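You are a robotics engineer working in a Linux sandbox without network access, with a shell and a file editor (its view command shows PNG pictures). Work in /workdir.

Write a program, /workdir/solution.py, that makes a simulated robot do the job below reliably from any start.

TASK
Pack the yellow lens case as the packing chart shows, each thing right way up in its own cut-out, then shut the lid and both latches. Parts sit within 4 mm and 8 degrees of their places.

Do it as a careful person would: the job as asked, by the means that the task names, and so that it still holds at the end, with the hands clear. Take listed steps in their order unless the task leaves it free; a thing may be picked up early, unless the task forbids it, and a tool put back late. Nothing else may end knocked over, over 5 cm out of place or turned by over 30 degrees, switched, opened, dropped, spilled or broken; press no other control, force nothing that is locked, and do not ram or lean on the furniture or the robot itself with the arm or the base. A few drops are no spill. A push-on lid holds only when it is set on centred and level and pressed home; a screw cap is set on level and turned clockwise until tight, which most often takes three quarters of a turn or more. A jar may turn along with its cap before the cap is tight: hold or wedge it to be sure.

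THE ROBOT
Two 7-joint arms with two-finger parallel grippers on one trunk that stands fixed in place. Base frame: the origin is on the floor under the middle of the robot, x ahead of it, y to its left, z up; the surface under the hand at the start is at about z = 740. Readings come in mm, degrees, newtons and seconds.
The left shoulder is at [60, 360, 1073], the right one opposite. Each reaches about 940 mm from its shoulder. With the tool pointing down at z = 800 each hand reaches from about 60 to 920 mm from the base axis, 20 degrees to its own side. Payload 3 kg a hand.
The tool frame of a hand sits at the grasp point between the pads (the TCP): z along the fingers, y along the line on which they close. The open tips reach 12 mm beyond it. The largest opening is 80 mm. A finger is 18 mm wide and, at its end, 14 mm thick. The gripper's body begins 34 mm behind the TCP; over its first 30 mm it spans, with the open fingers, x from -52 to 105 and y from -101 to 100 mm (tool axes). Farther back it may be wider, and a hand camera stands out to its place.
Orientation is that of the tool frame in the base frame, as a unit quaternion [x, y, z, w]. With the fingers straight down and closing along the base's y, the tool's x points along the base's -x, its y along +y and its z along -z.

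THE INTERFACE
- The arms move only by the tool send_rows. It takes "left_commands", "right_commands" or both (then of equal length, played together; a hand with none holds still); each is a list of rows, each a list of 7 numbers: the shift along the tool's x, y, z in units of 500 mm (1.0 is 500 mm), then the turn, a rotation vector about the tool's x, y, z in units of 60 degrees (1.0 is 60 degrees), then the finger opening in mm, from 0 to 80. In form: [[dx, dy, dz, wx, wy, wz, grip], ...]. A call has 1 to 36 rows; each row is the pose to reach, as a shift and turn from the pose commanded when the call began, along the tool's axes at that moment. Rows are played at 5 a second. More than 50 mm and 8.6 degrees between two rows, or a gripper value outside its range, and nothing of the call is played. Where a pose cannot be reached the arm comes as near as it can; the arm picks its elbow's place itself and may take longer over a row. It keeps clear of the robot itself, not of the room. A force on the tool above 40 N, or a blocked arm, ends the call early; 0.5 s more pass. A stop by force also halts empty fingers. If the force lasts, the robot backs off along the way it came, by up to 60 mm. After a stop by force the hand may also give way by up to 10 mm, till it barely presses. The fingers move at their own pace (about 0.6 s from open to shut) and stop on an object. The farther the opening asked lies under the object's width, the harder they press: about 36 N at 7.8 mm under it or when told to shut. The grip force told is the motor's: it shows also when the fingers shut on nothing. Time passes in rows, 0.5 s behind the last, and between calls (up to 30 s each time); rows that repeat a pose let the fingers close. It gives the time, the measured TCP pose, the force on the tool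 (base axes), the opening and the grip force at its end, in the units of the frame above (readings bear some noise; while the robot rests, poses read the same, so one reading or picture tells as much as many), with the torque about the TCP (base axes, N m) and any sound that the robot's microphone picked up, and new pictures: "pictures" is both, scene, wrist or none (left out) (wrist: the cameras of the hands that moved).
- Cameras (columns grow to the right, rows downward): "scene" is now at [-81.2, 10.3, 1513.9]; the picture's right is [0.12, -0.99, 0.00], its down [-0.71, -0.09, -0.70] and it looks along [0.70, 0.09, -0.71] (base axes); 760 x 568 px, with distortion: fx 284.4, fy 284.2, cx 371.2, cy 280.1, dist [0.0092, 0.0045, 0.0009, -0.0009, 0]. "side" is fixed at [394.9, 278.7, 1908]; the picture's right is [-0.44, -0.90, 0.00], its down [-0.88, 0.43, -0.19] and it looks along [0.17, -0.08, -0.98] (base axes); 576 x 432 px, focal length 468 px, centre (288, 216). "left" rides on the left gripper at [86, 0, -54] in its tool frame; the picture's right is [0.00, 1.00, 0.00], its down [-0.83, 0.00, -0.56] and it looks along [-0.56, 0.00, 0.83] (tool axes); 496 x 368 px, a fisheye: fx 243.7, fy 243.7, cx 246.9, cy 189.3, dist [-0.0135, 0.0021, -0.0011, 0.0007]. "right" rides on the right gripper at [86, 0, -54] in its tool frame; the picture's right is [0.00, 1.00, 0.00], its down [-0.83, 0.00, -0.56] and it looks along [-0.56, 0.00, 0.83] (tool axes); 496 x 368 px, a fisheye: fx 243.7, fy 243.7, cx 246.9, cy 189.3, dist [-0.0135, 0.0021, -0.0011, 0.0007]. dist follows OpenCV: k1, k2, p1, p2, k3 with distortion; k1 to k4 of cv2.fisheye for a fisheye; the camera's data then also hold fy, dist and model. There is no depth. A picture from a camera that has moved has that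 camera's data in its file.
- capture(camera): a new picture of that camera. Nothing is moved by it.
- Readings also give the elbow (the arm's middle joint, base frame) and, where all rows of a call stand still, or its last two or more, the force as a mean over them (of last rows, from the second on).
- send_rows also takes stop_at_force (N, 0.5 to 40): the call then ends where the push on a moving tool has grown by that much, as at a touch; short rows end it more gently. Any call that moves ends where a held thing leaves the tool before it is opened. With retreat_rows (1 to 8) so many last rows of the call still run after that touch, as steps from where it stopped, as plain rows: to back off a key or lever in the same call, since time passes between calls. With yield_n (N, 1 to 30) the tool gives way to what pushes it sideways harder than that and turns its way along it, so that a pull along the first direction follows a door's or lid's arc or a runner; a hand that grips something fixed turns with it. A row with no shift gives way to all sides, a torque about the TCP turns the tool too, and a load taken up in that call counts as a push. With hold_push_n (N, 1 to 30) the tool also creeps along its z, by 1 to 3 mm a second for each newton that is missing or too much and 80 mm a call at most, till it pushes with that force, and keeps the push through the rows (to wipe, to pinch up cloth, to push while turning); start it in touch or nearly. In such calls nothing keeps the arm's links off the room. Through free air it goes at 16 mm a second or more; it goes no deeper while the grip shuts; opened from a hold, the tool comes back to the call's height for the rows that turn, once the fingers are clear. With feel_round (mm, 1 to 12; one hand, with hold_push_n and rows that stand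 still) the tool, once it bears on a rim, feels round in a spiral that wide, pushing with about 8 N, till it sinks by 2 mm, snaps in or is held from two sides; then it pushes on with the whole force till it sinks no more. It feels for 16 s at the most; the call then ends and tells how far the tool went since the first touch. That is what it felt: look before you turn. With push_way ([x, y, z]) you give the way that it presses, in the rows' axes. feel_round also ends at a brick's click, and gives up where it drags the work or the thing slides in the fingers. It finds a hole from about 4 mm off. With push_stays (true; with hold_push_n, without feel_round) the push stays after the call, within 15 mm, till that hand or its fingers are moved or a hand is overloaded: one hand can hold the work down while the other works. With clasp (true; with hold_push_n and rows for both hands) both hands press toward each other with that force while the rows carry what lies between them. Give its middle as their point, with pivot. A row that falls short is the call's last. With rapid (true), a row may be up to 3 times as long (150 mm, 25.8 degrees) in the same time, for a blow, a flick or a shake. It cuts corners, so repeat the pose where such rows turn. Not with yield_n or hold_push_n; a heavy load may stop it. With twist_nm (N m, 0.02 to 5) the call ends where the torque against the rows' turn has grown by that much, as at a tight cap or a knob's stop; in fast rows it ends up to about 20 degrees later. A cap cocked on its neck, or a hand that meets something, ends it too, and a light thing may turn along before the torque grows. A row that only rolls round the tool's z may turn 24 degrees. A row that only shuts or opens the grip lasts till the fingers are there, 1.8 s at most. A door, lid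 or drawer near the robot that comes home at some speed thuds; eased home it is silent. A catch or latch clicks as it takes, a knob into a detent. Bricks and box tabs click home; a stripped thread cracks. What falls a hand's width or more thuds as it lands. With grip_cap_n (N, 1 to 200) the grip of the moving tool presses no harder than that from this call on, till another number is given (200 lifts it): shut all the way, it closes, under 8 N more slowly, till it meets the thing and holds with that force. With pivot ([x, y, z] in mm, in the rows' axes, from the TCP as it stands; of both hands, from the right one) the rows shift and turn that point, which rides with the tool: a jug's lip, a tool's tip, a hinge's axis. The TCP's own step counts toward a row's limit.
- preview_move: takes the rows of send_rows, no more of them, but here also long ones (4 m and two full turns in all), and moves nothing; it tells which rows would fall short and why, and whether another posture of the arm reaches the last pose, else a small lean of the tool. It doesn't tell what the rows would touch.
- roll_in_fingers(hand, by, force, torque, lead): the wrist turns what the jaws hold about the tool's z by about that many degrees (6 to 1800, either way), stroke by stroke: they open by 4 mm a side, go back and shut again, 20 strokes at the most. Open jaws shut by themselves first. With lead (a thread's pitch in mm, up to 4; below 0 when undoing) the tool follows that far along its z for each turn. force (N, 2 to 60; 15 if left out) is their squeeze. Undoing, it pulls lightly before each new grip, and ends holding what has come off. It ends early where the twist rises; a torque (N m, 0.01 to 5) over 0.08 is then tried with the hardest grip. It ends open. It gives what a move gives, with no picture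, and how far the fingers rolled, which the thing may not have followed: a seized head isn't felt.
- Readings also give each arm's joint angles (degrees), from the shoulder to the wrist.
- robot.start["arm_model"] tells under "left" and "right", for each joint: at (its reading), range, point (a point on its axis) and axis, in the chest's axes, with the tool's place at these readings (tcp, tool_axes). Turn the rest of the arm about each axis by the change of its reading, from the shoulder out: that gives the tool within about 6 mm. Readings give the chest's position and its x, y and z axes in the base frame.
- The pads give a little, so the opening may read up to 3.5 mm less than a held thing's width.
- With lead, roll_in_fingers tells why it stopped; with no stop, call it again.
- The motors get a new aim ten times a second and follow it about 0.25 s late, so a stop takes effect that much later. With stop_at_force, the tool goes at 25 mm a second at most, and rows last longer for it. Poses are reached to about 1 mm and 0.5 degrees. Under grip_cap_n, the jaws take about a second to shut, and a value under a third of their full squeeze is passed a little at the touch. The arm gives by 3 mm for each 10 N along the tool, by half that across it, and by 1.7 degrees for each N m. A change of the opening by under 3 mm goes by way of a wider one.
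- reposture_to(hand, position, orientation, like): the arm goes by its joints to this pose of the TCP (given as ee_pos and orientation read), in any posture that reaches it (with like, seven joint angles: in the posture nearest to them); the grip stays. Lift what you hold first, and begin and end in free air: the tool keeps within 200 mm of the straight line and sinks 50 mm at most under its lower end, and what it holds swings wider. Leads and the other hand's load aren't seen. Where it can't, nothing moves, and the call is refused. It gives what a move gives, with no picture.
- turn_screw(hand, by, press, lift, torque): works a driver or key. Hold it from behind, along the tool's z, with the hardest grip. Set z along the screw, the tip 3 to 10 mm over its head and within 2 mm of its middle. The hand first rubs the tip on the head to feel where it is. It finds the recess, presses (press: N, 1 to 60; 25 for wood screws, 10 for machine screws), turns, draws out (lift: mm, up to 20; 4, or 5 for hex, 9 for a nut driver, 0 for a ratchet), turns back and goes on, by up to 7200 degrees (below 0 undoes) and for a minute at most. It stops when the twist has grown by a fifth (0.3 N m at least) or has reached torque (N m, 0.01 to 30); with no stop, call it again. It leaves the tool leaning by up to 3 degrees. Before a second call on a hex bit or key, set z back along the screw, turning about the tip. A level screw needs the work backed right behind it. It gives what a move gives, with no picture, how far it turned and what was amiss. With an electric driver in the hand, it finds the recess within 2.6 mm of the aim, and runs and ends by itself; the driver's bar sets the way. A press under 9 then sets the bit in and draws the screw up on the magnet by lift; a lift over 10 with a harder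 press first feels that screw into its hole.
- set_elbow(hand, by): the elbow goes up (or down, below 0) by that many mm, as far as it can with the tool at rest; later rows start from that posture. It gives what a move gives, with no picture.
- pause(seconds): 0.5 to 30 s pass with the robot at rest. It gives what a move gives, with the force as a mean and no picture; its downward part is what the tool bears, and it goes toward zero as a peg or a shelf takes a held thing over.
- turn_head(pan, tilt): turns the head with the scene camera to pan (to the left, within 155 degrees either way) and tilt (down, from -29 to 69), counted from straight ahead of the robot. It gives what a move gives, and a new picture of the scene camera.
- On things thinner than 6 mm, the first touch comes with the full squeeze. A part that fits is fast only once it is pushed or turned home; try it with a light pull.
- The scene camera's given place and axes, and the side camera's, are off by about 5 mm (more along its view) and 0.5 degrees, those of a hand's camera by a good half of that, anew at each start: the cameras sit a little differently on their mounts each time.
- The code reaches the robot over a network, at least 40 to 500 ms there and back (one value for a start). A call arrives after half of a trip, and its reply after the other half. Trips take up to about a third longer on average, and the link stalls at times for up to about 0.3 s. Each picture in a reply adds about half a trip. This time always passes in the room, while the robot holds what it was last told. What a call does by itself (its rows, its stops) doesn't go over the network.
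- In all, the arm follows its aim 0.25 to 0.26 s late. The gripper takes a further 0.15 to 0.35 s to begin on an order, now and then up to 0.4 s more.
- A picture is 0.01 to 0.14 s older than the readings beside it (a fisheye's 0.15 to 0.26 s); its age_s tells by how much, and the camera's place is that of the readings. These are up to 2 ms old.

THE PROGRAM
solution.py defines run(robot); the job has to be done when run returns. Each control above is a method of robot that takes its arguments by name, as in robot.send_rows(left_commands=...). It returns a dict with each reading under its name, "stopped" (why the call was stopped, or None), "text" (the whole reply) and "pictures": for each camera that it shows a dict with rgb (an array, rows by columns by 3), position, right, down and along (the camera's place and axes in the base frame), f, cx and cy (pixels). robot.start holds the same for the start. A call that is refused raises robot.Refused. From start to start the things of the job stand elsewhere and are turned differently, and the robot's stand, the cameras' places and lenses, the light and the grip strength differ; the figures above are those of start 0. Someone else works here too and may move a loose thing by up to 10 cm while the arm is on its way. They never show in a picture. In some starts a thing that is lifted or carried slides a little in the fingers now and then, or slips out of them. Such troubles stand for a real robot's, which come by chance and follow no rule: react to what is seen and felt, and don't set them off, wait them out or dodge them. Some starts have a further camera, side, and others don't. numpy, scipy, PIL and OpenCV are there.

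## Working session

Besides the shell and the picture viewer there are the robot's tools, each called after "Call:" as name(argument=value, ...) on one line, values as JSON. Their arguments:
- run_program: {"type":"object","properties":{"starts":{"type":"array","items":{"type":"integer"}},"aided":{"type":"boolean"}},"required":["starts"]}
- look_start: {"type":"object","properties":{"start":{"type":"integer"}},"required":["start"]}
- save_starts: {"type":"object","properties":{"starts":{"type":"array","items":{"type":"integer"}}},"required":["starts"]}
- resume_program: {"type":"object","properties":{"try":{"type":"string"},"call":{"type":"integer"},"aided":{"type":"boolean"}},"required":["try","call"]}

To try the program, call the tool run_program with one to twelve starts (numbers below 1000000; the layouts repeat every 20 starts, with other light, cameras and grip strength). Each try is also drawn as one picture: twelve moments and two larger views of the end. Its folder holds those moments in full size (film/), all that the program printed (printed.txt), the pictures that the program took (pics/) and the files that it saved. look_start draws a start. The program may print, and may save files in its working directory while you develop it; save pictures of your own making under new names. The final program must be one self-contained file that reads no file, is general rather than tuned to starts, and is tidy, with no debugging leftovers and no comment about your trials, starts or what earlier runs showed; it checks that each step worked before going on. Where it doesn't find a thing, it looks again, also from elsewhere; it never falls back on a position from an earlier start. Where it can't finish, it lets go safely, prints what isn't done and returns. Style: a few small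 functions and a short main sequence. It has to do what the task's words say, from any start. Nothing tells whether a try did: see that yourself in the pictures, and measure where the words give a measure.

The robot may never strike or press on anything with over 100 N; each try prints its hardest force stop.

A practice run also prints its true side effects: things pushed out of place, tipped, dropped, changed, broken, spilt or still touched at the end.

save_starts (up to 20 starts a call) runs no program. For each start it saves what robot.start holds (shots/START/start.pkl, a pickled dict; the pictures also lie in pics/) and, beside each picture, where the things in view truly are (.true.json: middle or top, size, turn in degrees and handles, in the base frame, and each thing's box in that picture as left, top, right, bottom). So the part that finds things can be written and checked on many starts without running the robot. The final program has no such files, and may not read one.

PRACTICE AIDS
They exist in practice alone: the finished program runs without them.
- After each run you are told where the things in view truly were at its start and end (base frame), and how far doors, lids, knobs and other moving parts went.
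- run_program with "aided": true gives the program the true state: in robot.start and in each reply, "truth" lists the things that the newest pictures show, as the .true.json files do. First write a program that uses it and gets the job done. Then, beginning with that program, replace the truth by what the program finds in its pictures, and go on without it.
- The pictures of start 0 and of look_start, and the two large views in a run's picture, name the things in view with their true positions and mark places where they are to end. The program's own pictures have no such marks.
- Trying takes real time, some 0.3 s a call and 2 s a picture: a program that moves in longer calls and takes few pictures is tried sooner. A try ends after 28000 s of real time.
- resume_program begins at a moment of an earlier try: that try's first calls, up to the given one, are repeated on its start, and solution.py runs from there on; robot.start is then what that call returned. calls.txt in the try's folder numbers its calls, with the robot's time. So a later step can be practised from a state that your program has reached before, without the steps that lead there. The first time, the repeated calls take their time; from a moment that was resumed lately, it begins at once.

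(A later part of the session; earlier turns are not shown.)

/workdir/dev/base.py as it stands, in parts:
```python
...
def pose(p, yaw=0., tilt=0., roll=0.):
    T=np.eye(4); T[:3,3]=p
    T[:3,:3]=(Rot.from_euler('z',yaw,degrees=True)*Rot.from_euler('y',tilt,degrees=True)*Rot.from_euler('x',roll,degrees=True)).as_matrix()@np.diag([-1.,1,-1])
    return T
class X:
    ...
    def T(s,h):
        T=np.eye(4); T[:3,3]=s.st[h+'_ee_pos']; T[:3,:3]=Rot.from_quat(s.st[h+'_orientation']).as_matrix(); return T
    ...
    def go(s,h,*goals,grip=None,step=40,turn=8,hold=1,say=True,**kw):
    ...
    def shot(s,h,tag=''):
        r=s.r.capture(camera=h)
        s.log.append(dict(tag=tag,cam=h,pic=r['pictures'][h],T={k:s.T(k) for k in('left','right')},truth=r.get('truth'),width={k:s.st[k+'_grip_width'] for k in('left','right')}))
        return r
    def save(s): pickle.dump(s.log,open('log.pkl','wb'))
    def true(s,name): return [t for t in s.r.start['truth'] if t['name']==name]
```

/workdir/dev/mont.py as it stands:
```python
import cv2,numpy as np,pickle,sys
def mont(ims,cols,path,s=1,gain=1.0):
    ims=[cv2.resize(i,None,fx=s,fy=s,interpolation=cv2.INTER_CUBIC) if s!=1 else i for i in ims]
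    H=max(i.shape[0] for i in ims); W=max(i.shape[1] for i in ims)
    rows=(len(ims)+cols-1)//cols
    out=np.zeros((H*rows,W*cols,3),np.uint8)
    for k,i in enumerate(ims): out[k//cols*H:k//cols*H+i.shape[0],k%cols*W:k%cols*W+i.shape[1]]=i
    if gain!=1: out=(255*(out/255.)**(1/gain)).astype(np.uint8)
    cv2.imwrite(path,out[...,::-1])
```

```bash
cd /workdir/runs; d=$(ls -d 0* | tail -1); cat $d/printed.txt | cut -c1-150; cd ../dev; python3 - <<E
from mont import *
L=pickle.load(open('../runs/$d/log.pkl','rb'))
mont([l['pic']['rgb'][::-1,::-1] for l in L if l['tag']=='tab'],3,'../pics/a.png',gain=1.2)
E
```

```text
left t=2.0 [ 450.8  399.5 1099.5] err [ 0.8 -0.5 -0.5] [0. 0. 0.] F [-0.3, -0.1, 0.4] w 80.1 0.0  
right t=5.0 [ 561.4   48.1 1042. ] err [-1.  -0.1  2. ] [0. 0. 0.] F [-0.1, -0.5, -0.3] w 79.7 0.0  
right t=6.5 [ 559.9   49.3 1041.6] err [-2.5  1.1  1.6] [0. 0. 0.] F [0.2, 0.7, 0.2] w 79.7 0.0  
right t=9.0 [ 560.    49.2 1041.7] err [-2.4  1.   1.7] [0. 0. 0.] F [-0.3, -0.4, -0.1] w 79.7 0.0  
right t=10.4 [521.8  50.7 899.9] err [-0.6  2.5 -0.1] [ 0.   -0.11  0.  ] F [0.3, -0.2, 0.6] w 79.7 0.2  
right t=11.2 [521.6  50.3 899.2] err [-0.8  2.1 -0.8] [0.   0.   0.11] F [-0.1, 0.6, -0.1] w 79.7 0.1  
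right t=13.7 [521.6  50.3 899.2] err [-0.8  2.1 -0.8] [0.   0.   0.11] F [-0.3, 0.1, 0.1] w 79.7 0.0  
right t=15.3 [ 520.5 -151.7  900.1] err [-1.9  0.1  0.1] [0.23 0.   0.11] F [0.6, 0.9, 0.2] w 79.7 0.0  
right t=16.1 [ 520.6 -152.2  899.9] err [-1.8 -0.4 -0.1] [0.   0.   0.11] F [0.5, -0.1, 0.3] w 79.7 0.1  
right t=18.6 [ 520.6 -152.2  899.9] err [-1.8 -0.4 -0.1] [0.   0.   0.11] F [0.2, -0.1, -0.5] w 79.7 0.0  
right t=19.9 [ 523.3 -152.  1001.9] err [ 0.9 -0.2  1.9] [ 0.   -0.11  0.  ] F [-0.7, -0.5, 0.0] w 79.7 0.1  
right t=20.8 [ 523.2 -152.  1001.4] err [ 0.8 -0.2  1.4] [0. 0. 0.] F [0.3, -0.3, 0.8] w 79.7 0.1  
right t=23.2 [ 523.2 -152.1 1001.4] err [ 0.8 -0.3  1.4] [0. 0. 0.] F [-0.7, 0.2, -0.9] w 79.7 0.2  
right t=24.4 [ 521.6 -152.2  897.1] err [-0.8 -0.4 -2.9] [0.   0.   0.11] F [0.4, 0.1, -0.1] w 79.7 0.0  
right t=25.3 [ 521.7 -152.3  897.2] err [-0.7 -0.5 -2.8] [0.   0.   0.11] F [-0.1, 0.1, -0.6] w 79.7 0.1  
right t=27.7 [ 521.7 -152.3  897.2] err [-0.7 -0.5 -2.8] [0.   0.   0.11] F [-0.1, -0.6, -0.1] w 79.7 0.0  
fine
[0.5, 0, 0] right t=28.7 [ 521.7 -152.3  897.2] err [-1.2 -0.5 -2.8] [0.   0.   0.11] F [0.1, 0.6, 0.2] w 79.7 0.2  
[0.5, 0, 0] right t=29.8 [ 522.7 -152.4  898.3] err [-0.7 -0.6 -1.7] [0. 0. 0.] F [0.2, 0.0, 1.2] w 79.7 0.0  
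[1, 0, 0] right t=30.8 [ 523.4 -152.5  899.2] err [-1.  -0.7 -0.8] [0. 0. 0.] F [-0.1, -0.7, -0.7] w 79.7 0.1  
[1, 0, 0] right t=31.8 [ 523.4 -152.5  899.2] err [-2.  -0.7 -0.8] [0. 0. 0.] F [-0.2, -0.4, 0.1] w 79.7 0.0  
[-1, 0, 0] right t=32.9 [ 523.4 -152.5  899.2] err [-1.  -0.7 -0.8] [0. 0. 0.] F [0.2, -0.5, 0.7] w 79.7 0.0  
[-1, 0, 0] right t=33.9 [ 522.5 -152.3  899.3] err [-0.9 -0.5 -0.7] [0.   0.   0.11] F [0.1, 0.5, 0.0] w 79.7 0.2  
[-1, 0, 0] right t=34.9 [ 520.3 -152.3  899.3] err [-2.1 -0.5 -0.7] [0. 0. 0.] F [0.5, -0.9, -0.1] w 79.7 0.0  
[0, 0.5, 0] right t=36.0 [ 521.6 -152.2  899.3] err [-0.8 -0.9 -0.7] [0. 0. 0.] F [-0.1, 0.1, -0.5] w 79.7 0.1  
[0, 0.5, 0] right t=37.0 [ 521.5 -151.2  900.4] err [-0.9 -0.4  0.4] [0.   0.   0.11] F [-0.2, 0.1, -0.2] w 79.7 0.1  
[0, 1, 0] right t=38.0 [ 522.4 -150.4  900.1] err [ 0.  -0.6  0.1] [0.   0.   0.11] F [-0.1, 0.9, -0.6] w 79.7 0.1  
[0, 1, 0] right t=39.0 [ 522.3 -149.3  900.2] err [-0.1 -0.5  0.2] [0.   0.   0.11] F [-0.2, 0.0, 0.0] w 79.7 0.2  
[0, -1, 0] right t=40.1 [ 521.3 -149.4  900.3] err [-1.1  0.4  0.3] [0. 0. 0.] F [-0.3, 0.0, 0.7] w 79.7 0.1  
[0, -1, 0] right t=41.1 [ 521.4 -150.6  900.3] err [-1.   0.2  0.3] [0. 0. 0.] F [-0.4, 0.0, 0.6] w 79.7 0.1  
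[0, -1, 0] right t=42.1 [ 521.5 -151.2  900.3] err [-0.9  0.6  0.3] [0. 0. 0.] F [-0.1, -0.5, 0.4] w 79.7 0.1  
[0, 0, -1] right t=43.2 [ 521.4 -151.5  899.1] err [-1.   0.3  0.1] [0. 0. 0.] F [-0.4, 0.2, -0.4] w 79.7 0.1  
[0, 0, -1] right t=44.2 [ 521.4 -152.4  898.2] err [-1.  -0.6  0.2] [0. 0. 0.] F [0.5, -0.3, 0.7] w 79.7 0.1  
[0, 0, -2] right t=45.2 [ 521.4 -152.2  897.3] err [-1.  -0.4  1.3] [0.   0.   0.11] F [-0.4, 1.1, -0.7] w 79.7 0.0  
[0, 0, -5] right t=46.3 [ 521.5 -152.2  892.3] err [-0.9 -0.4  1.3] [0. 0. 0.] F [-0.9, -0.5, -0.1] w 79.7 0.1  
[0, 0, -10] right t=47.3 [ 520.5 -152.2  881.2] err [-1.9 -0.4  0.2] [0. 0. 0.] F [-0.4, 0.4, 0.2] w 79.7 0.0  
slow
right t=48.5 [ 521.6 -150.4  943.3] err [-0.8  1.4  2.3] [0. 0. 0.] F [0.1, -0.7, -0.2] w 79.7 0.1  
right t=49.8 [ 520.2 -151.9  881.5] err [-2.2 -0.1  0.5] [0. 0. 0.] F [0.1, -0.3, 0.6] w 79.7 0.2  
right t=51.2 [ 522.7 -152.5  941.2] err [ 0.3 -0.7  0.2] [0. 0. 0.] F [-0.5, -0.9, 0.0] w 79.7 0.1  
right t=52.6 [ 522.6 -152.3  882.5] err [ 0.2 -0.5  1.5] [0. 0. 0.] F [0.4, -0.1, -0.3] w 79.7 0.0  
right t=54.7 [ 521.8 -153.2  941.5] err [-0.6 -1.4  0.5] [0. 0. 0.] F [1.0, -0.5, 0.1] w 79.7 0.1  
right t=56.7 [ 523.3 -150.3  879.9] err [ 0.9  1.5 -1.1] [0.   0.   0.11] F [0.3, 0.4, -0.4] w 79.7 0.0  
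right t=59.9 [ 521.9 -151.8  942.4] err [-0.5  0.   1.4] [0. 0. 0.] F [-0.4, 0.5, -0.4] w 79.7 0.1  
right t=63.2 [ 523.1 -150.3  881.1] err [0.7 1.5 0.1] [0.   0.   0.11] F [-0.9, 0.1, 0.2] w 79.7 0.0  
right t=64.4 [ 522.3 -154.8  941. ] err [-0.1 -3.   0. ] [0. 0. 0.] F [0.4, 1.3, -0.3] w 79.7 0.0  
right t=67.6 [ 521.8 -152.3  880.7] err [-0.6 -0.5 -0.3] [0. 0. 0.] F [-0.7, 0.6, 0.4] w 79.7 0.0  
right t=69.9 [ 560.2   48.9 1068.9] err [-2.2  0.7 -1.1] [-0.11  0.    0.  ] F [-0.7, -0.3, 0.4] w 79.7 0.0  
right t=71.6 [ 715.    49.9 1070.8] err [2.6 1.7 0.8] [0. 0. 0.] F [-0.6, -0.3, 0.2] w 79.7 0.0  
right t=73.8 [ 712.2   47.6 1070. ] err [-0.2 -0.6  0. ] [-0.11 -0.04 -0.08] F [0.2, 0.3, 0.3] w 79.7 0.0  
right t=76.1 [ 712.9   17.4 1071. ] err [ 0.5 -0.8  1. ] [-0.24 -0.08  0.16] F [-0.1, -0.4, 0.2] w 79.7 0.1  
right t=79.5 [ 713.1   49.3 1070.8] err [0.7 1.1 0.8] [0.   0.   0.11] F [0.0, 0.0, -0.6] w 79.7 0.0  
right t=82.7 [ 713.9   48.  1011. ] err [-0.  -0.2  0.9] [0. 0. 0.] F [-0.3, -0.2, 0.0] w 79.7 0.0  
right t=86.1 [ 713.8   48.1 1010.7] err [-0.1 -0.1  0.6] [0. 0. 0.] F [0.6, 2.4, -0.1] w 60.0 13.6  
right t=88.8 [ 679.6   48.4 1016.5] err [1.2 0.2 0.5] [ 0.   -0.36  0.  ] F [1.4, -2.4, 0.9] w 60.0 16.2  
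[90.5]
right t=91.2 [ 678.7   49.3 1016.4] err [0.3 1.1 0.4] [ 0.   0.1 -0. ] F [0.1, 0.7, -0.7] w 80.0 0.0  
1275.2]
right joints allow a turn about the tool's z of: [90.0, -260.0]
chest position: [-0.0, -0.0, 1072.9]
chest axes: [[1.0, 0.0, 0.0], [0.0, 1.0, 0.0], [0.0, 0.0, 1.0]]
head pan, tilt: [0.9, 48.4]
[100.0]
```

View /workdir/pics/a.png

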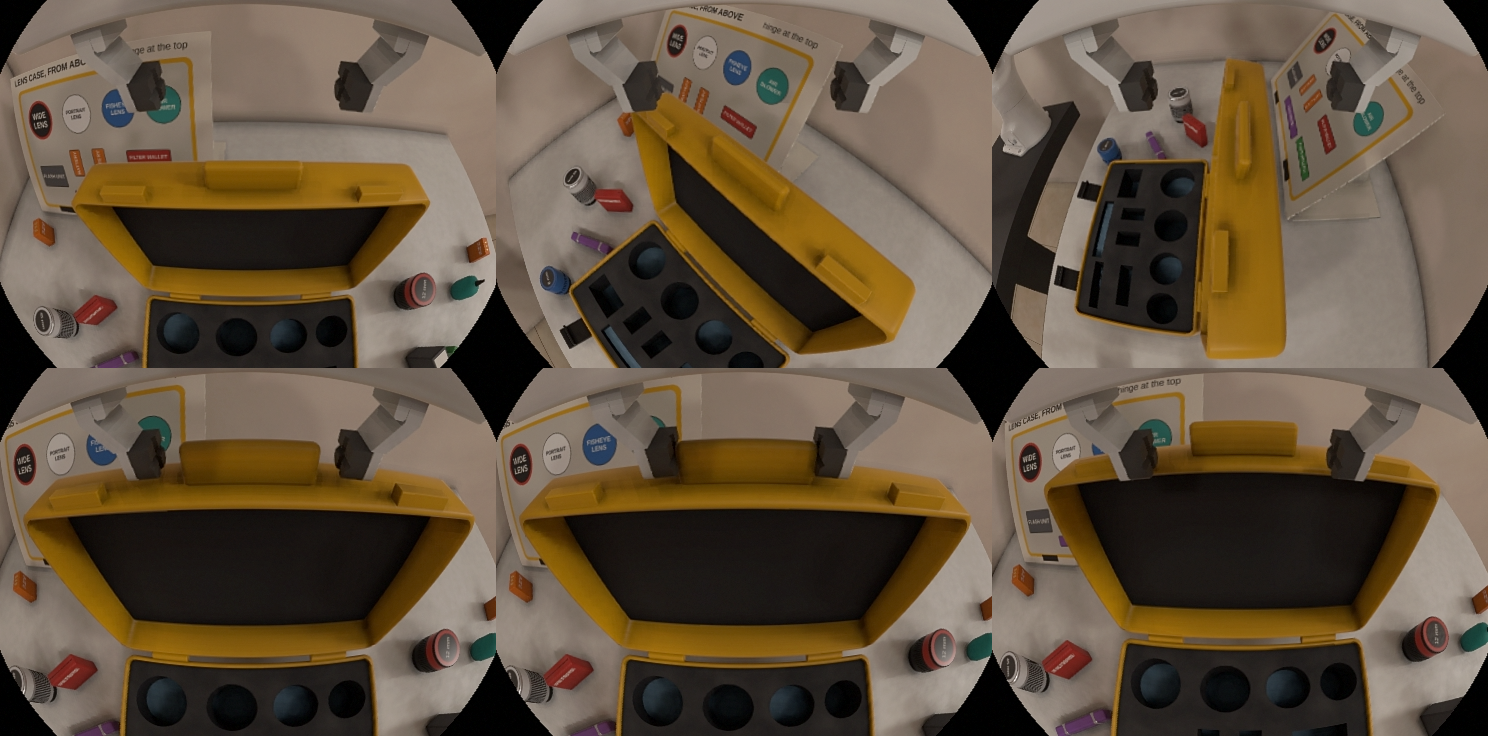

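```bash
cd /workdir/dev; cat > e3.py <<'E'
def run(robot):
    x=X(robot)
    c=np.array(x.true('yellow lens case')[0]['centre'])+[5.4,.2,0]; c[2]=740
    x.go('left',pose([450,400,1100]))
    h='right'
    rng=np.random.default_rng(0)
    for k in range(8):
        p=c+[0,0,150]+rng.uniform(-1,1,3)*[50,100,20]
        x.go(h,pose(p+[0,0,40]),say=False); x.go(h,pose(p),step=10,say=False)
        s=''
        for i in range(5):
            e=x.T(h)[:3,3]-p; s+=str(e.round(1))
            G=x.cmd[h].copy(); G[:3,3]-=e*(1 if k<4 else .6)
            x.go(h,G,hold=0,say=False)
        print(s,x.T(h)[:3,3]-p)
    p=c+[0,0,150]; x.go(h,pose(p))
    for i in range(24):
        x.go(h,pose(p+np.array([.2,.2,0])*i),hold=0,say=False); print(x.T(h)[:3,3],end=' ')
    print()
    x.go(h,pose(c+[0,0,330]));x.go(h,pose(c+[150,0,330],0))
    def tab(a,u=209,v=16):
        a=np.radians(a); return c+[100-u*np.cos(a)+v*np.sin(a),0,64+u*np.sin(a)+v*np.cos(a)]
    x.go(h,pose(tab(100)+[0,0,2]),step=10,stop_at_force=8)
    x.go(h,x.cmd[h],grip=0,grip_cap_n=15,hold=6)
    a0=100
    for a in (80,60,40,20,10,4,0):
        r=x.go(h,*[pose(tab(b)+[0,0,2],0,-(100-b)*.3) for b in np.arange(a0-2,a-1,-2)],hold=4); a0=a
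        print(r[h+'_moment'],[l for l in r['text'].split('\n') if 'sound' in l])
        r=x.shot(h,'tab'); print([(t['name'],t['centre'],t.get('now')) for t in r['truth'] if 'case' in t['name']])
    x.go(h,x.cmd[h],grip=80,hold=4)
    x.go(h,pose(c+[-160,0,170])); x.shot(h,'tab')
    x.go(h,x.cmd[h],grip=0,hold=4)
    for y in (-85,85):
        x.go(h,pose(c+[-185,y,120],0,-20)); x.shot(h,'tab')
        x.go(h,pose(c+[-185,y,38],0,-20),step=10)
        for p in ([-170,y,38],[-160,y,45],[-148,y,58],[-135,y,68],[-125,y,72],[-120,y,74],[-116,y,75],[-112,y,75]):
            r=x.go(h,pose(c+p,0,-20),step=4,stop_at_force=25)
            print([l for l in r['text'].split('\n') if 'sound' in l or 'click' in l])
            r2=x.shot(h,'latch'); print([(t['name'],t['centre'],t.get('now')) for t in r2['truth'] if 'case' in t['name']])
            if r['stopped']: break
        x.go(h,pose(c+[-185,y,120],0,-20)); x.shot(h,'tab')
    x.save()
E
cat base.py e3.py > ../solution.py
```

```text
(no output)
```

Call:
run_program(starts=[6], aided=true)

```text
start 6: the program ran to its end; ended at 164 s after 146 calls; force stops 0; side effects: none; picture: runs/005_start6/film.png
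truly, at the start (base frame, mm): wide lens middle [642.0, -220.0, 770.0], turned -17.0 degrees; portrait lens middle [574.0, 366.0, 778.0], turned -156.0 degrees; fisheye lens middle [431.0, 239.0, 765.0], turned 82.0 degrees; air blower middle [619.0, -354.0, 783.0], turned 177.0 degrees; flash unit middle [509.0, -234.0, 777.0], turned 20.0 degrees; orange battery middle [686.0, -435.0, 767.0], turned -97.0 degrees; orange battery middle [738.0, 465.0, 767.0], turned 119.0 degrees; filter wallet middle [617.0, 291.0, 769.0], turned 136.0 degrees; card holder middle [497.0, -315.0, 763.0], turned 53.0 degrees; lens brush middle [531.0, 262.0, 751.0], turned -56.0 degrees; left lens case latch middle [431.0, 133.0, 776.0], turned to 70.0 degrees (shut 0.0, open 70.0); lens case lid middle [713.0, 48.0, 898.0], turned to 100.0 degrees (shut 0.0, open 100.0); yellow lens case middle [557.0, 48.0, 772.0], turned -90.0 degrees; right lens case latch middle [431.0, -37.0, 776.0], turned to 70.0 degrees (shut 0.0, open 70.0); packing chart middle [889.0, 311.0, 873.0], turned -91.0 degrees
truly, at the end (base frame, mm): wide lens middle [642.0, -220.0, 770.0], turned -17.0 degrees; portrait lens middle [574.0, 366.0, 778.0], turned -156.0 degrees; fisheye lens middle [431.0, 239.0, 765.0], turned 82.0 degrees; air blower middle [619.0, -354.0, 783.0], turned 177.0 degrees; flash unit middle [509.0, -234.0, 777.0], turned 20.0 degrees; orange battery middle [686.0, -435.0, 767.0], turned -97.0 degrees; orange battery middle [738.0, 465.0, 767.0], turned 119.0 degrees; filter wallet middle [617.0, 291.0, 769.0], turned 136.0 degrees; card holder middle [497.0, -315.0, 763.0], turned 53.0 degrees; lens brush middle [531.0, 262.0, 751.0], turned -56.0 degrees; left lens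 case latch middle [462.0, 134.0, 800.0], turned to 0.0 degrees (shut 0.0, open 70.0); right lens case latch middle [462.0, -36.0, 800.0], turned to 0.0 degrees (shut 0.0, open 70.0); lens case lid middle [567.0, 49.0, 838.0], turned to -0.0 degrees (shut 0.0, open 100.0); yellow lens case middle [563.0, 49.0, 772.0], turned -90.0 degrees
truly, parts that move: left lens case latch turns from 0 (shut) to 70 (open) degrees: 70 at the start, -0 to 70 on the way, 0 at the end; lens case lid turns from 0 (shut) to 100 (open) degrees: 100 at the start, -0 to 100 on the way, -0 at the end; right lens case latch turns from 0 (shut) to 70 (open) degrees: 70 at the start, -0 to 70 on the way, 0 at the end
0.0), ('right lens case latch', [461.0, -38.0, 800.0], 0.0), ('yellow lens case', [560.0, 48.0, 772.0], None), ('lens case lid', [564.0, 48.0, 838.0], -0.0)]
right t=152.4 [400.  133.8 785.3] err [-2.4  0.6  0.3] [ 0.19 -0.04  0.27] F [-4.9, 0.5, 2.6] w 0.0 0.1  
[]
[('left lens case latch', [435.0, 131.0, 781.0], 60.6), ('right lens case latch', [461.0, -38.0, 800.0], 0.0), ('yellow lens case', [560.0, 48.0, 772.0], None), ('lens case lid', [564.0, 48.0, 838.0], -0.0)]
right t=154.4 [410.5 134.2 801.9] err [-3.9  1.   3.9] [ 0.5  -0.17  0.44] F [-11.1, -4.4, 9.0] w 0.0 0.0  
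[]
[('left lens case latch', [440.0, 131.0, 789.0], 41.7), ('yellow lens case', [560.0, 48.0, 772.0], None), ('lens case lid', [564.0, 48.0, 838.0], -0.0), ('right lens case latch', [461.0, -38.0, 800.0], 0.0)]
right t=156.5 [424.8 134.6 813.9] err [-2.6  1.4  5.9] [ 0.62 -0.28  0.46] F [-7.5, -1.9, 11.3] w 0.0 0.0  
[]
[('left lens case latch', [447.0, 131.0, 795.0], 24.1), ('lens case lid', [564.0, 48.0, 838.0], -0.0), ('yellow lens case', [560.0, 48.0, 772.0], None), ('right lens case latch', [461.0, -38.0, 800.0], 0.0)]
right t=158.1 [437.4 133.9 811.3] err [ 0.   0.7 -0.7] [ 0.09 -0.04  0.13] F [-0.7, -0.2, -0.8] w 0.0 0.0  
['heard: click']
[('left lens case latch', [458.0, 132.0, 800.0], 0.2), ('lens case lid', [564.0, 48.0, 838.0], -0.0), ('yellow lens case', [560.0, 48.0, 772.0], None), ('right lens case latch', [461.0, -38.0, 800.0], 0.0)]
right t=159.5 [441.8 134.3 813.6] err [-0.6  1.1 -0.4] [ 0.09 -0.04  0.13] F [0.1, -0.3, 0.0] w 0.0 0.1  
[]
[('left lens case latch', [458.0, 132.0, 800.0], 0.2), ('lens case lid', [564.0, 48.0, 838.0], -0.0), ('yellow lens case', [560.0, 48.0, 772.0], None), ('right lens case latch', [461.0, -38.0, 800.0], 0.0)]
right t=160.9 [443.1 135.3 814.3] err [-3.3  2.1 -0.7] [0.05 0.19 0.36] F [-7.9, -0.7, -0.4] w 0.0 0.1  
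[]
[('left lens case latch', [459.0, 132.0, 800.0], -0.0), ('lens case lid', [564.0, 49.0, 838.0], -0.0), ('yellow lens case', [560.0, 48.0, 772.0], None), ('right lens case latch', [461.0, -38.0, 800.0], 0.0)]
right t=162.2 [446.5 136.  813.8] err [-3.9  2.8 -1.2] [0.05 0.19 0.36] F [-7.9, -0.7, -0.6] w 0.0 0.1  
[]
[('left lens case latch', [462.0, 134.0, 800.0], -0.0), ('lens case lid', [567.0, 49.0, 838.0], -0.0), ('yellow lens case', [563.0, 49.0, 772.0], None), ('right lens case latch', [462.0, -36.0, 800.0], 0.0)]
right t=163.8 [378.2 132.7 861.7] err [ 0.8 -0.5  1.7] [ 0.09 -0.04  0.13] F [-0.2, 0.4, -0.5] w 0.0 0.1
```

```bash
cd /workdir/runs; d=$(ls -d 0* | tail -1); cat $d/printed.txt | sed "s/lens case//g;s/\.0,/,/g;s/'//g" | cut -c1-700; cd ../dev; python3 - <<E
from mont import *
L=pickle.load(open('../runs/$d/log.pkl','rb'))
mont([l['pic']['rgb'][::-1,::-1] for l in L][:16],4,'../pics/a.png',gain=1.2)
E
```

```text
left t=2.0 [ 450.8  399.5 1099.5] err [ 0.8 -0.5 -0.5] [0. 0. 0.] F [-0.3, -0.1, 0.4] w 80.1 0.0  
[-1.9 -0.3  1.6][ 0.7  0.8 -0.6][ 0.6 -0.3 -0.7][ 0.4 -1.   0.1][ 0.1  0.3 -0.6] [0.10383127 0.14265725 0.46105904]
[-0.2  0.6  1.5][-0.1 -0.5 -1.3][-0.3 -0.3  1.4][ 0.4  0.4 -0.5][ 0.3 -0.2 -0.1] [-0.55276355 -0.15404784 -1.11022309]
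[-0.5 -0.5 -1.2][-0.1  1.3  0.7][ 0.1 -0.3 -0.2][ 0.1 -0.2 -0.2][-1.  -0.3  0.9] [ 0.83642242 -0.0993122  -0.44499966]
[-1.5  0.5 -0.5][ 0.7 -0.4  0.5][ 0.6  0.2 -0.5][-0.2 -0.2  0.8][-0.4  0.1 -0.6] [-0.30724238  1.22928918 -0.50954001]
[-1.3 -0.8 -1.8][-0.4  0.5 -0.6][ 0.8 -0.5  1.3][-0.4  0.3  0.4][-0.2  0.2  0.5] [-0.34042766  0.18288494  0.51378214]
[-0.4  0.2  0.4][-0.3  0.1  0. ][ 0.9 -0.  -0.3][ 0.7 -0.  -0.4][-0.4  0.3  1. ] [-0.36556206  0.26421553 -0.25844881]
[-0.1  0.6 -0.6][-0.1  0.1 -0.4][-0.1  0.1 -0.4][ 1.1 -0.8  1. ][ 0.8  0.5 -0.2] [-1.07118905  0.66255576 -0.03278685]
[-0.1  0.1 -0.4][-0.2  0.2 -0.3][-0.1  1.3 -0.6][-0.   0.1 -0.4][-0.   0.2  0.7] [-0.02832765  0.17511706  0.61241954]
right t=64.4 [562.4  48.  889.9] err [ 0.  -0.2 -0.1] [0. 0. 0.] F [-0.5, 0.2, -0.1] w 79.7 0.0  
[562.2  48.2 890.1] [562.   49.4 890.1] [562.2  49.3 888.8] [562.9  50.4 890. ] [562.9  50.4 890. ] [562.9  50.4 890.1] [562.9  50.4 890. ] [562.9  50.4 890.1] [562.9  50.4 890.1] [564.6  50.5 889. ] [564.5  50.6 889.1] [564.6  50.6 889.1] [564.5  50.7 889.1] [564.5  50.6 889.1] [566.2  51.9 890.5] [566.1  51.8 890.3] [566.1  52.9 889.3] [566.   52.8 889.3] [567.1  53.  889.4] [566.9  52.8 889.3] [567.   53.8 889.5] [567.   53.7 889.4] [567.   53.8 889.4] [568.3  52.8 888.3] 
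right t=86.2 [ 559.6   50.8 1070.3] err [-2.8  2.6  0.3] [0.   0.   0.11] F [0.4, 0.2, 0.1] w 79.7 0.0  
right t=87.9 [ 713.4   49.5 1071. ] err [1.  1.3 1. ] [0.   0.   0.11] F [-0.2, 0.1, -0.8] w 79.7 0.1  
right t=91.2 [ 714.5   48.2 1007.6] err [ 0.1  0.  -1.4] [0.   0.   0.11] F [1.2, 0.3, -0.8] w 79.7 0.0  
right t=94.4 [ 714.6   48.3 1007.9] err [ 0.2  0.1 -1.1] [0.   0.   0.11] F [0.5, -0.5, -0.1] w 59.9 13.2  
right t=97.9 [ 640.4   48.1 1013.4] err [-1.5 -0.1 -1.2] [ 0.   -0.19  0.  ] F [1.1, -2.6, 0.1] w 60.2 17.0  
[-0.04, -0.11, 0.03] []
[( lid, [677, 48, 910.0], 79.4), (yellow , [557, 48, 772.0], None), (left  latch, [432, 133, 776.0], 70.0), (right  latch, [432, -37, 776.0], 70.0)]
right t=101.5 [571.8  48.1 993.8] err [ 0.  -0.1 -1.2] [ 0.   -0.06  0.  ] F [-0.9, -2.9, 2.2] w 60.2 17.1  
[-0.21, -0.13, -0.16] []
[( lid, [641, 48, 909.0], 59.7), (yellow , [557, 48, 772.0], None), (left  latch, [432, 133, 776.0], 70.0), (right  latch, [432, -37, 776.0], 70.0)]
right t=105.1 [511.9  48.1 950.9] err [-0.7 -0.1 -1.7] [ 0.   -0.06  0.  ] F [-1.4, -3.7, 0.0] w 60.2 17.0  
[-0.05, -0.12, 0.02] []
[( lid, [606, 48, 895.0], 39.4), (yellow , [557, 48, 772.0], None), (left  latch, [431, 133, 776.0], 70.0), (right  latch, [431, -37, 776.0], 70.0)]
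right t=108.7 [470.9  48.7 891.6] err [-0.6  0.5 -0.9] [ 0.14 -0.24 -0.09] F [-0.7, 3.7, -1.2] w 60.2 17.5  
[-0.02, -0.12, -0.02] []
[( lid, [578, 49, 870.0], 19.4), (right  latch, [431, -36, 776.0], 70.0), (left  latch, [431, 134, 776.0], 70.0), (yellow , [557, 49, 772.0], None)]
right t=111.4 [458.2  48.5 856.4] err [-1.2  0.3 -1.6] [ 0.11 -0.07  0.03] F [1, 0, -1.0] w 60.2 17.2  
[0.01, -0.13, 0.05] []
[( lid, [567, 48, 854.0], 9.1), (right  latch, [431, -37, 776.0], 70.0), (left  latch, [431, 133, 776.0], 70.0), (yellow , [556, 48, 772.0], None)]
right t=113.6 [454.5  48.4 834.4] err [-0.5  0.2 -2.1] [0.11 0.09 0.03] F [-2.9, -0.3, -1.8] w 60.2 17.7  
[-0.4, 0.08, -0.16] []
[(left  latch, [431, 133, 776.0], 70.0), (right  latch, [431, -37, 776.0], 70.0), ( lid, [562, 48, 843.0], 2.8), (yellow , [556, 48, 772.0], None)]
right t=115.6 [453.2  48.5 823.7] err [-0.2  0.3  1.7] [ 0.11 -0.02  0.03] F [0.1, -0.8, 4.0] w 60.2 16.7  
[0.32, -0.09, 0.17] []
[(right  latch, [431, -37, 776.0], 70.0), (left  latch, [431, 133, 776.0], 70.0), ( lid, [560, 48, 838.0], -0.0), (yellow , [556, 48, 772.0], None)]
right t=117.8 [453.3  47.5 821.9] err [-0.1 -0.7 -0.1] [ 0.11 -0.02  0.03] F [0.1, 0, 0.0] w 80.0 0.0  
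right t=119.5 [402.   50.  909.8] err [-0.4  1.8 -0.2] [ 0.11 -0.11  0.11] F [0.1, 0.9, -0.2] w 80.0 0.1  
right t=125.1 [402.1  50.  909.6] err [-0.3  1.8 -0.4] [ 0.   -0.11  0.  ] F [0, 0.1, -0.6] w 0.0 0.0  
right t=126.5 [376.8 -35.  858.3] err [-0.6  1.8 -1.7] [ 0.23 -0.04  0.04] F [-0.5, 0.1, 0.5] w 0.0 0.0  
right t=129.4 [377.3 -36.1 776.3] err [-0.1  0.7 -1.7] [ 0.09 -0.04  0.13] F [0.6, -0.2, -0.2] w 0.0 0.0  
right t=131.0 [391.9 -37.3 777.5] err [-0.5 -0.5 -0.5] [ 0.09 -0.04  0.13] F [-0.4, -0.8, -0.3] w 0.0 0.1  
[]
[(right  latch, [431, -37, 776.0], 70.0), (left  latch, [431, 133, 776.0], 70.0), (yellow , [556, 48, 772.0], None), ( lid, [560, 48, 838.0], -0.0)]
right t=132.8 [399.2 -36.7 787.3] err [-3.2  0.1  2.3] [ 0.07 -0.04  0.25] F [-13.3, -3.8, 5.7] w 0.0 0.1  
[]
[(right  latch, [433, -37, 782.0], 58.2), (left  latch, [431, 133, 776.0], 70.0), (yellow , [557, 49, 772.0], None), ( lid, [561, 49, 838.0], -0.0)]
right t=134.8 [414.3 -36.6 799. ] err [-0.1  0.2  1. ] [ 0.09 -0.04  0.13] F [0.1, -0.3, -0.1] w 0.0 0.1  
[]
[(right  latch, [440, -36, 791.0], 36.8), (yellow , [557, 49, 772.0], None), (left  latch, [431, 134, 776.0], 70.0), ( lid, [561, 49, 838.0], -0.0)]
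right t=136.9 [426.  -35.2 807. ] err [-1.4  1.6 -1. ] [ 0.09 -0.04  0.13] F [-0.3, 0.6, 0.5] w 0.0 0.1  
[]
[(right  latch, [445, -36, 796.0], 23.3), ( lid, [561, 49, 838.0], -0.0), (yellow , [557, 49, 772.0], None), (left  latch, [431, 134, 776.0], 70.0)]
right t=138.5 [435.4 -36.7 811.7] err [-2.   0.1 -0.3] [ 0.11 -0.04  0.02] F [-0.2, 0.3, -0.4] w 0.0 0.1  
[heard: click]
[(right  latch, [457, -36, 800.0], 0.2), ( lid, [561, 49, 838.0], -0.0), (yellow , [557, 49, 772.0], None), (left  latch, [431, 134, 776.0], 70.0)]
right t=139.9 [441.3 -36.1 814.3] err [-1.1  0.7  0.3] [ 0.11 -0.04  0.02] F [0.2, -0.6, -0.2] w 0.0 0.1  
[]
[(right  latch, [457, -36, 800.0], 0.2), ( lid, [561, 49, 838.0], -0.0), (yellow , [557, 49, 772.0], None), (left  latch, [431, 134, 776.0], 70.0)]
right t=141.3 [442.2 -36.7 814.2] err [-4.2  0.1 -0.8] [0.05 0.19 0.36] F [-8.3, 0.3, -0.2] w 0.0 0.2  
[]
[(right  latch, [458, -37, 800.0], -0.0), ( lid, [562, 49, 838.0], -0.0), (yellow , [558, 49, 772.0], None), (left  latch, [432, 133, 776.0], 70.0)]
right t=142.5 [445.5 -35.8 814. ] err [-4.9  1.  -1. ] [0.05 0.3  0.36] F [-9.5, -1, 1.3] w 0.0 0.0  
[]
[(right  latch, [461, -38, 800.0], -0.0), ( lid, [564, 48, 838.0], -0.0), (yellow , [560, 48, 772.0], None), (left  latch, [433, 131, 776.0], 70.0)]
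right t=144.1 [376.9 -35.2 861. ] err [-0.5  1.6  1. ] [0.09 0.08 0.13] F [-0.3, 0.5, -0.1] w 0.0 0.0  
right t=146.2 [377.1 133.8 857.6] err [-0.3  0.6 -2.4] [-0.02  0.08  0.11] F [-1.1, 0.4, 1.0] w 0.0 0.1  
right t=149.0 [377.9 133.3 777.6] err [ 0.5  0.1 -0.4] [0.09 0.08 0.13] F [0.2, -0.1, -1.0] w 0.0 0.1  
right t=150.6 [391.4 133.5 776.6] err [-1.   0.3 -1.4] [0.09 0.08 0.13] F [1.2, 0.3, 1.3] w 0.0 0.1  
[]
[(left  latch, [433, 131, 776.0], 70.0), (right  latch, [461, -38, 800.0], 0.0), (yellow , [560, 48, 772.0], None), ( lid, [564, 48, 838.0], -0.0)]
right t=152.4 [400.  133.8 785.3] err [-2.4  0.6  0.3] [ 0.19 -0.04  0.27] F [-4.9, 0.5, 2.6] w 0.0 0.1  
[]
[(left  latch, [435, 131, 781.0], 60.6), (right  latch, [461, -38, 800.0], 0.0), (yellow , [560, 48, 772.0], None), ( lid, [564, 48, 838.0], -0.0)]
right t=154.4 [410.5 134.2 801.9] err [-3.9  1.   3.9] [ 0.5  -0.17  0.44] F [-11.1, -4.4, 9.0] w 0.0 0.0  
[]
[(left  latch, [440, 131, 789.0], 41.7), (yellow , [560, 48, 772.0], None), ( lid, [564, 48, 838.0], -0.0), (right  latch, [461, -38, 800.0], 0.0)]
right t=156.5 [424.8 134.6 813.9] err [-2.6  1.4  5.9] [ 0.62 -0.28  0.46] F [-7.5, -1.9, 11.3] w 0.0 0.0  
[]
[(left  latch, [447, 131, 795.0], 24.1), ( lid, [564, 48, 838.0], -0.0), (yellow , [560, 48, 772.0], None), (right  latch, [461, -38, 800.0], 0.0)]
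right t=158.1 [437.4 133.9 811.3] err [ 0.   0.7 -0.7] [ 0.09 -0.04  0.13] F [-0.7, -0.2, -0.8] w 0.0 0.0  
[heard: click]
[(left  latch, [458, 132, 800.0], 0.2), ( lid, [564, 48, 838.0], -0.0), (yellow , [560, 48, 772.0], None), (right  latch, [461, -38, 800.0], 0.0)]
right t=159.5 [441.8 134.3 813.6] err [-0.6  1.1 -0.4] [ 0.09 -0.04  0.13] F [0.1, -0.3, 0.0] w 0.0 0.1  
[]
[(left  latch, [458, 132, 800.0], 0.2), ( lid, [564, 48, 838.0], -0.0), (yellow , [560, 48, 772.0], None), (right  latch, [461, -38, 800.0], 0.0)]
right t=160.9 [443.1 135.3 814.3] err [-3.3  2.1 -0.7] [0.05 0.19 0.36] F [-7.9, -0.7, -0.4] w 0.0 0.1  
[]
[(left  latch, [459, 132, 800.0], -0.0), ( lid, [564, 49, 838.0], -0.0), (yellow , [560, 48, 772.0], None), (right  latch, [461, -38, 800.0], 0.0)]
right t=162.2 [446.5 136.  813.8] err [-3.9  2.8 -1.2] [0.05 0.19 0.36] F [-7.9, -0.7, -0.6] w 0.0 0.1  
[]
[(left  latch, [462, 134, 800.0], -0.0), ( lid, [567, 49, 838.0], -0.0), (yellow , [563, 49, 772.0], None), (right  latch, [462, -36, 800.0], 0.0)]
right t=163.8 [378.2 132.7 861.7] err [ 0.8 -0.5  1.7] [ 0.09 -0.04  0.13] F [-0.2, 0.4, -0.5] w 0.0 0.1  
```

View /workdir/pics/a.png

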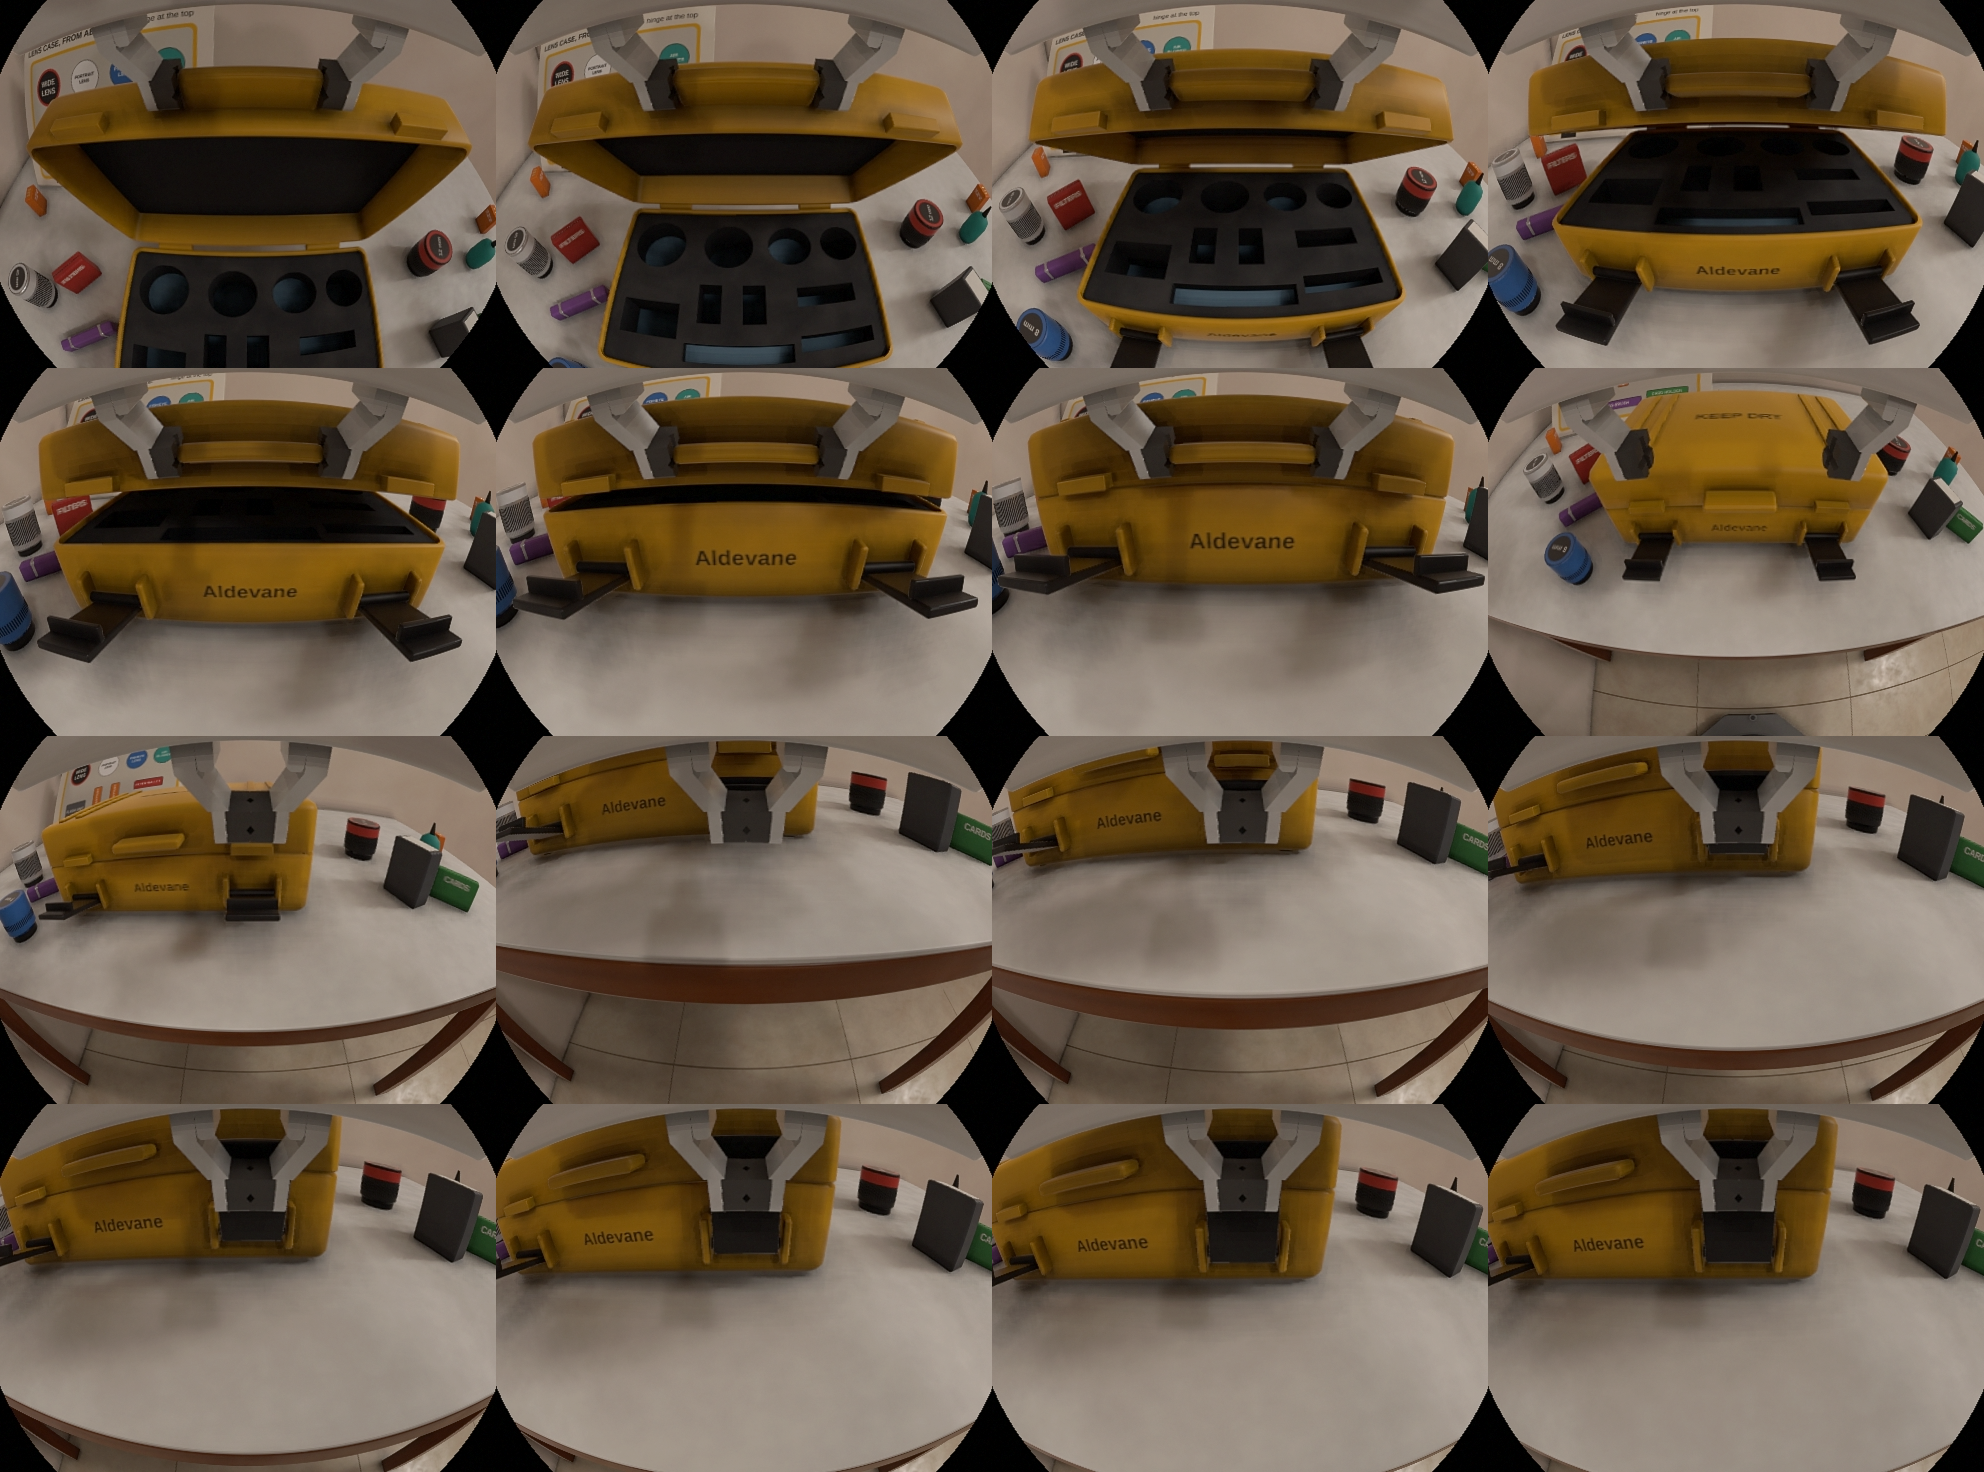

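```bash
cd /workdir/dev; cat > e4.py <<'E'
HOLE={'wide lens':(46,94,0),'portrait lens':(46,18,0),'fisheye lens':(46,-48,0),'air blower':(46,-105,0),'flash unit':(-40,92,90),'orange battery':(-20,34,0),'filter wallet':(-14,-80,90),'card holder':(-62,-86,90),'lens brush':(-70,6,90)}
def servo(x,h,G):
    for i in range(8):
        e=x.T(h)[:3,3]-G[:3,3]
        if np.hypot(*e[:2])<.45: break
        C=x.cmd[h].copy(); C[:3,3]-=e*.7; x.go(h,C,hold=0,say=False)
    return i
def sh(T,d): T=T.copy(); T[:3,3]+=d; return T
def run(robot):
    x=X(robot)
    c=np.array(x.true('yellow lens case')[0]['centre'])+[5.4,.2,0]; c[2]=740
    x.go('left',pose([450,120,1050],0)); x.go('right',pose([450,-220,1010],90,-45)); x.shot('right','hand'); x.shot('scene','hand')
    x.go('left',pose([450,120,1050],90)); x.shot('right','hand'); x.shot('scene','hand')
    x.go('left',pose([450,120,1050],90),grip=0,hold=5); x.shot('right','hand')
    x.go('left',pose([450,120,1050],-90),grip=80); x.shot('right','hand')
    home={'left':pose([450,400,1050]),'right':pose([450,-400,1050])}
    for h in home: x.go(h,home[h],say=False)
    for name in ['air blower','portrait lens','wide lens','fisheye lens','flash unit','filter wallet','orange battery','orange battery','card holder','lens brush']:
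        t=x.true(name)[0]; robot.start['truth'].remove(t)
        h='left' if t['centre'][1]>c[1] else 'right'
        hx,hy,hyaw=HOLE[name]; HOLE['orange battery']=(-20,-8,0) if name=='orange battery' else HOLE['orange battery']
        yaw=0; w=min(t['size'][:2])
        if t['size'][0]!=t['size'][1]:
            yaw=(t['yaw']+(90 if 'batt' in name else 0)+90)%180-90
        if hyaw: hyaw=90 if h=='right' else -90
        H=t['size'][2]; gz={'air blower':58,'lens brush':18}.get(name,H-4)
        G=pose([t['centre'][0],t['centre'][1],740+gz],yaw)
        print(name,t['yaw'],yaw)
        x.go(h,sh(G,[0,0,200-gz]),grip=min(80,w+24),say=False); x.go(h,sh(G,[0,0,50]),say=False); x.shot(h,name)
        x.go(h,G,step=12,stop_at_force=6,say=False); servo(x,h,G)
        r=x.go(h,x.cmd[h],grip=0,hold=5,grip_cap_n=30); r=x.shot(h,name); gz=x.T(h)[2,3]-740
        P=pose(c+[hx,hy,60+gz+3],hyaw)
        x.go(h,sh(G,[0,0,110]),say=False); r=x.shot(h,name); print([(u['centre'],u['tilt'],u['yaw']) for u in r['truth'] if u['name']==name],x.T(h)[:3,3])
        x.go(h,sh(P,[-30,0,50]),sh(P,[0,0,45]),P,say=False,step=25); n=servo(x,h,P); r=x.shot(h,name); print(n,[(u['centre'],u['tilt'],u['yaw']) for u in r['truth'] if u['name']==name],x.T(h)[:3,3],x.st[h+'_ft_force'],x.st[h+'_moment'])
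        r=x.go(h,sh(x.cmd[h],[0,0,-60]),step=3,stop_at_force=5); print(r[h+'_moment'],'depth',800-(x.T(h)[2,3]-gz))
        if 800-(x.T(h)[2,3]-gz)<3:
            r=x.go(h,x.cmd[h],hold=3,hold_push_n=8,feel_round=3); print(r['text'][-300:] if name=='x' else [l for l in r['text'].split('\n') if 'left' not in l and 'right' not in l and 'chest' not in l], 'depth',800-(x.T(h)[2,3]-gz)); x.cmd[h]=x.T(h)
        r=x.go(h,x.cmd[h],grip=min(80,w+6),hold=3,say=False); x.go(h,sh(x.cmd[h],[0,0,80]),say=False); r=x.shot(h,name)
        print([(u['centre'],u['tilt'],u['yaw'],u['foot_top_z']) for u in r['truth'] if u['name'] in(name,'yellow lens case')])
        x.go(h,home[h],say=False)
    x.go('right',pose(c+[0,0,200],0,20),grip=80);x.shot('right','end')
    x.save()
E
cat base.py e4.py > ../solution.py
```

```text
(no output)
```

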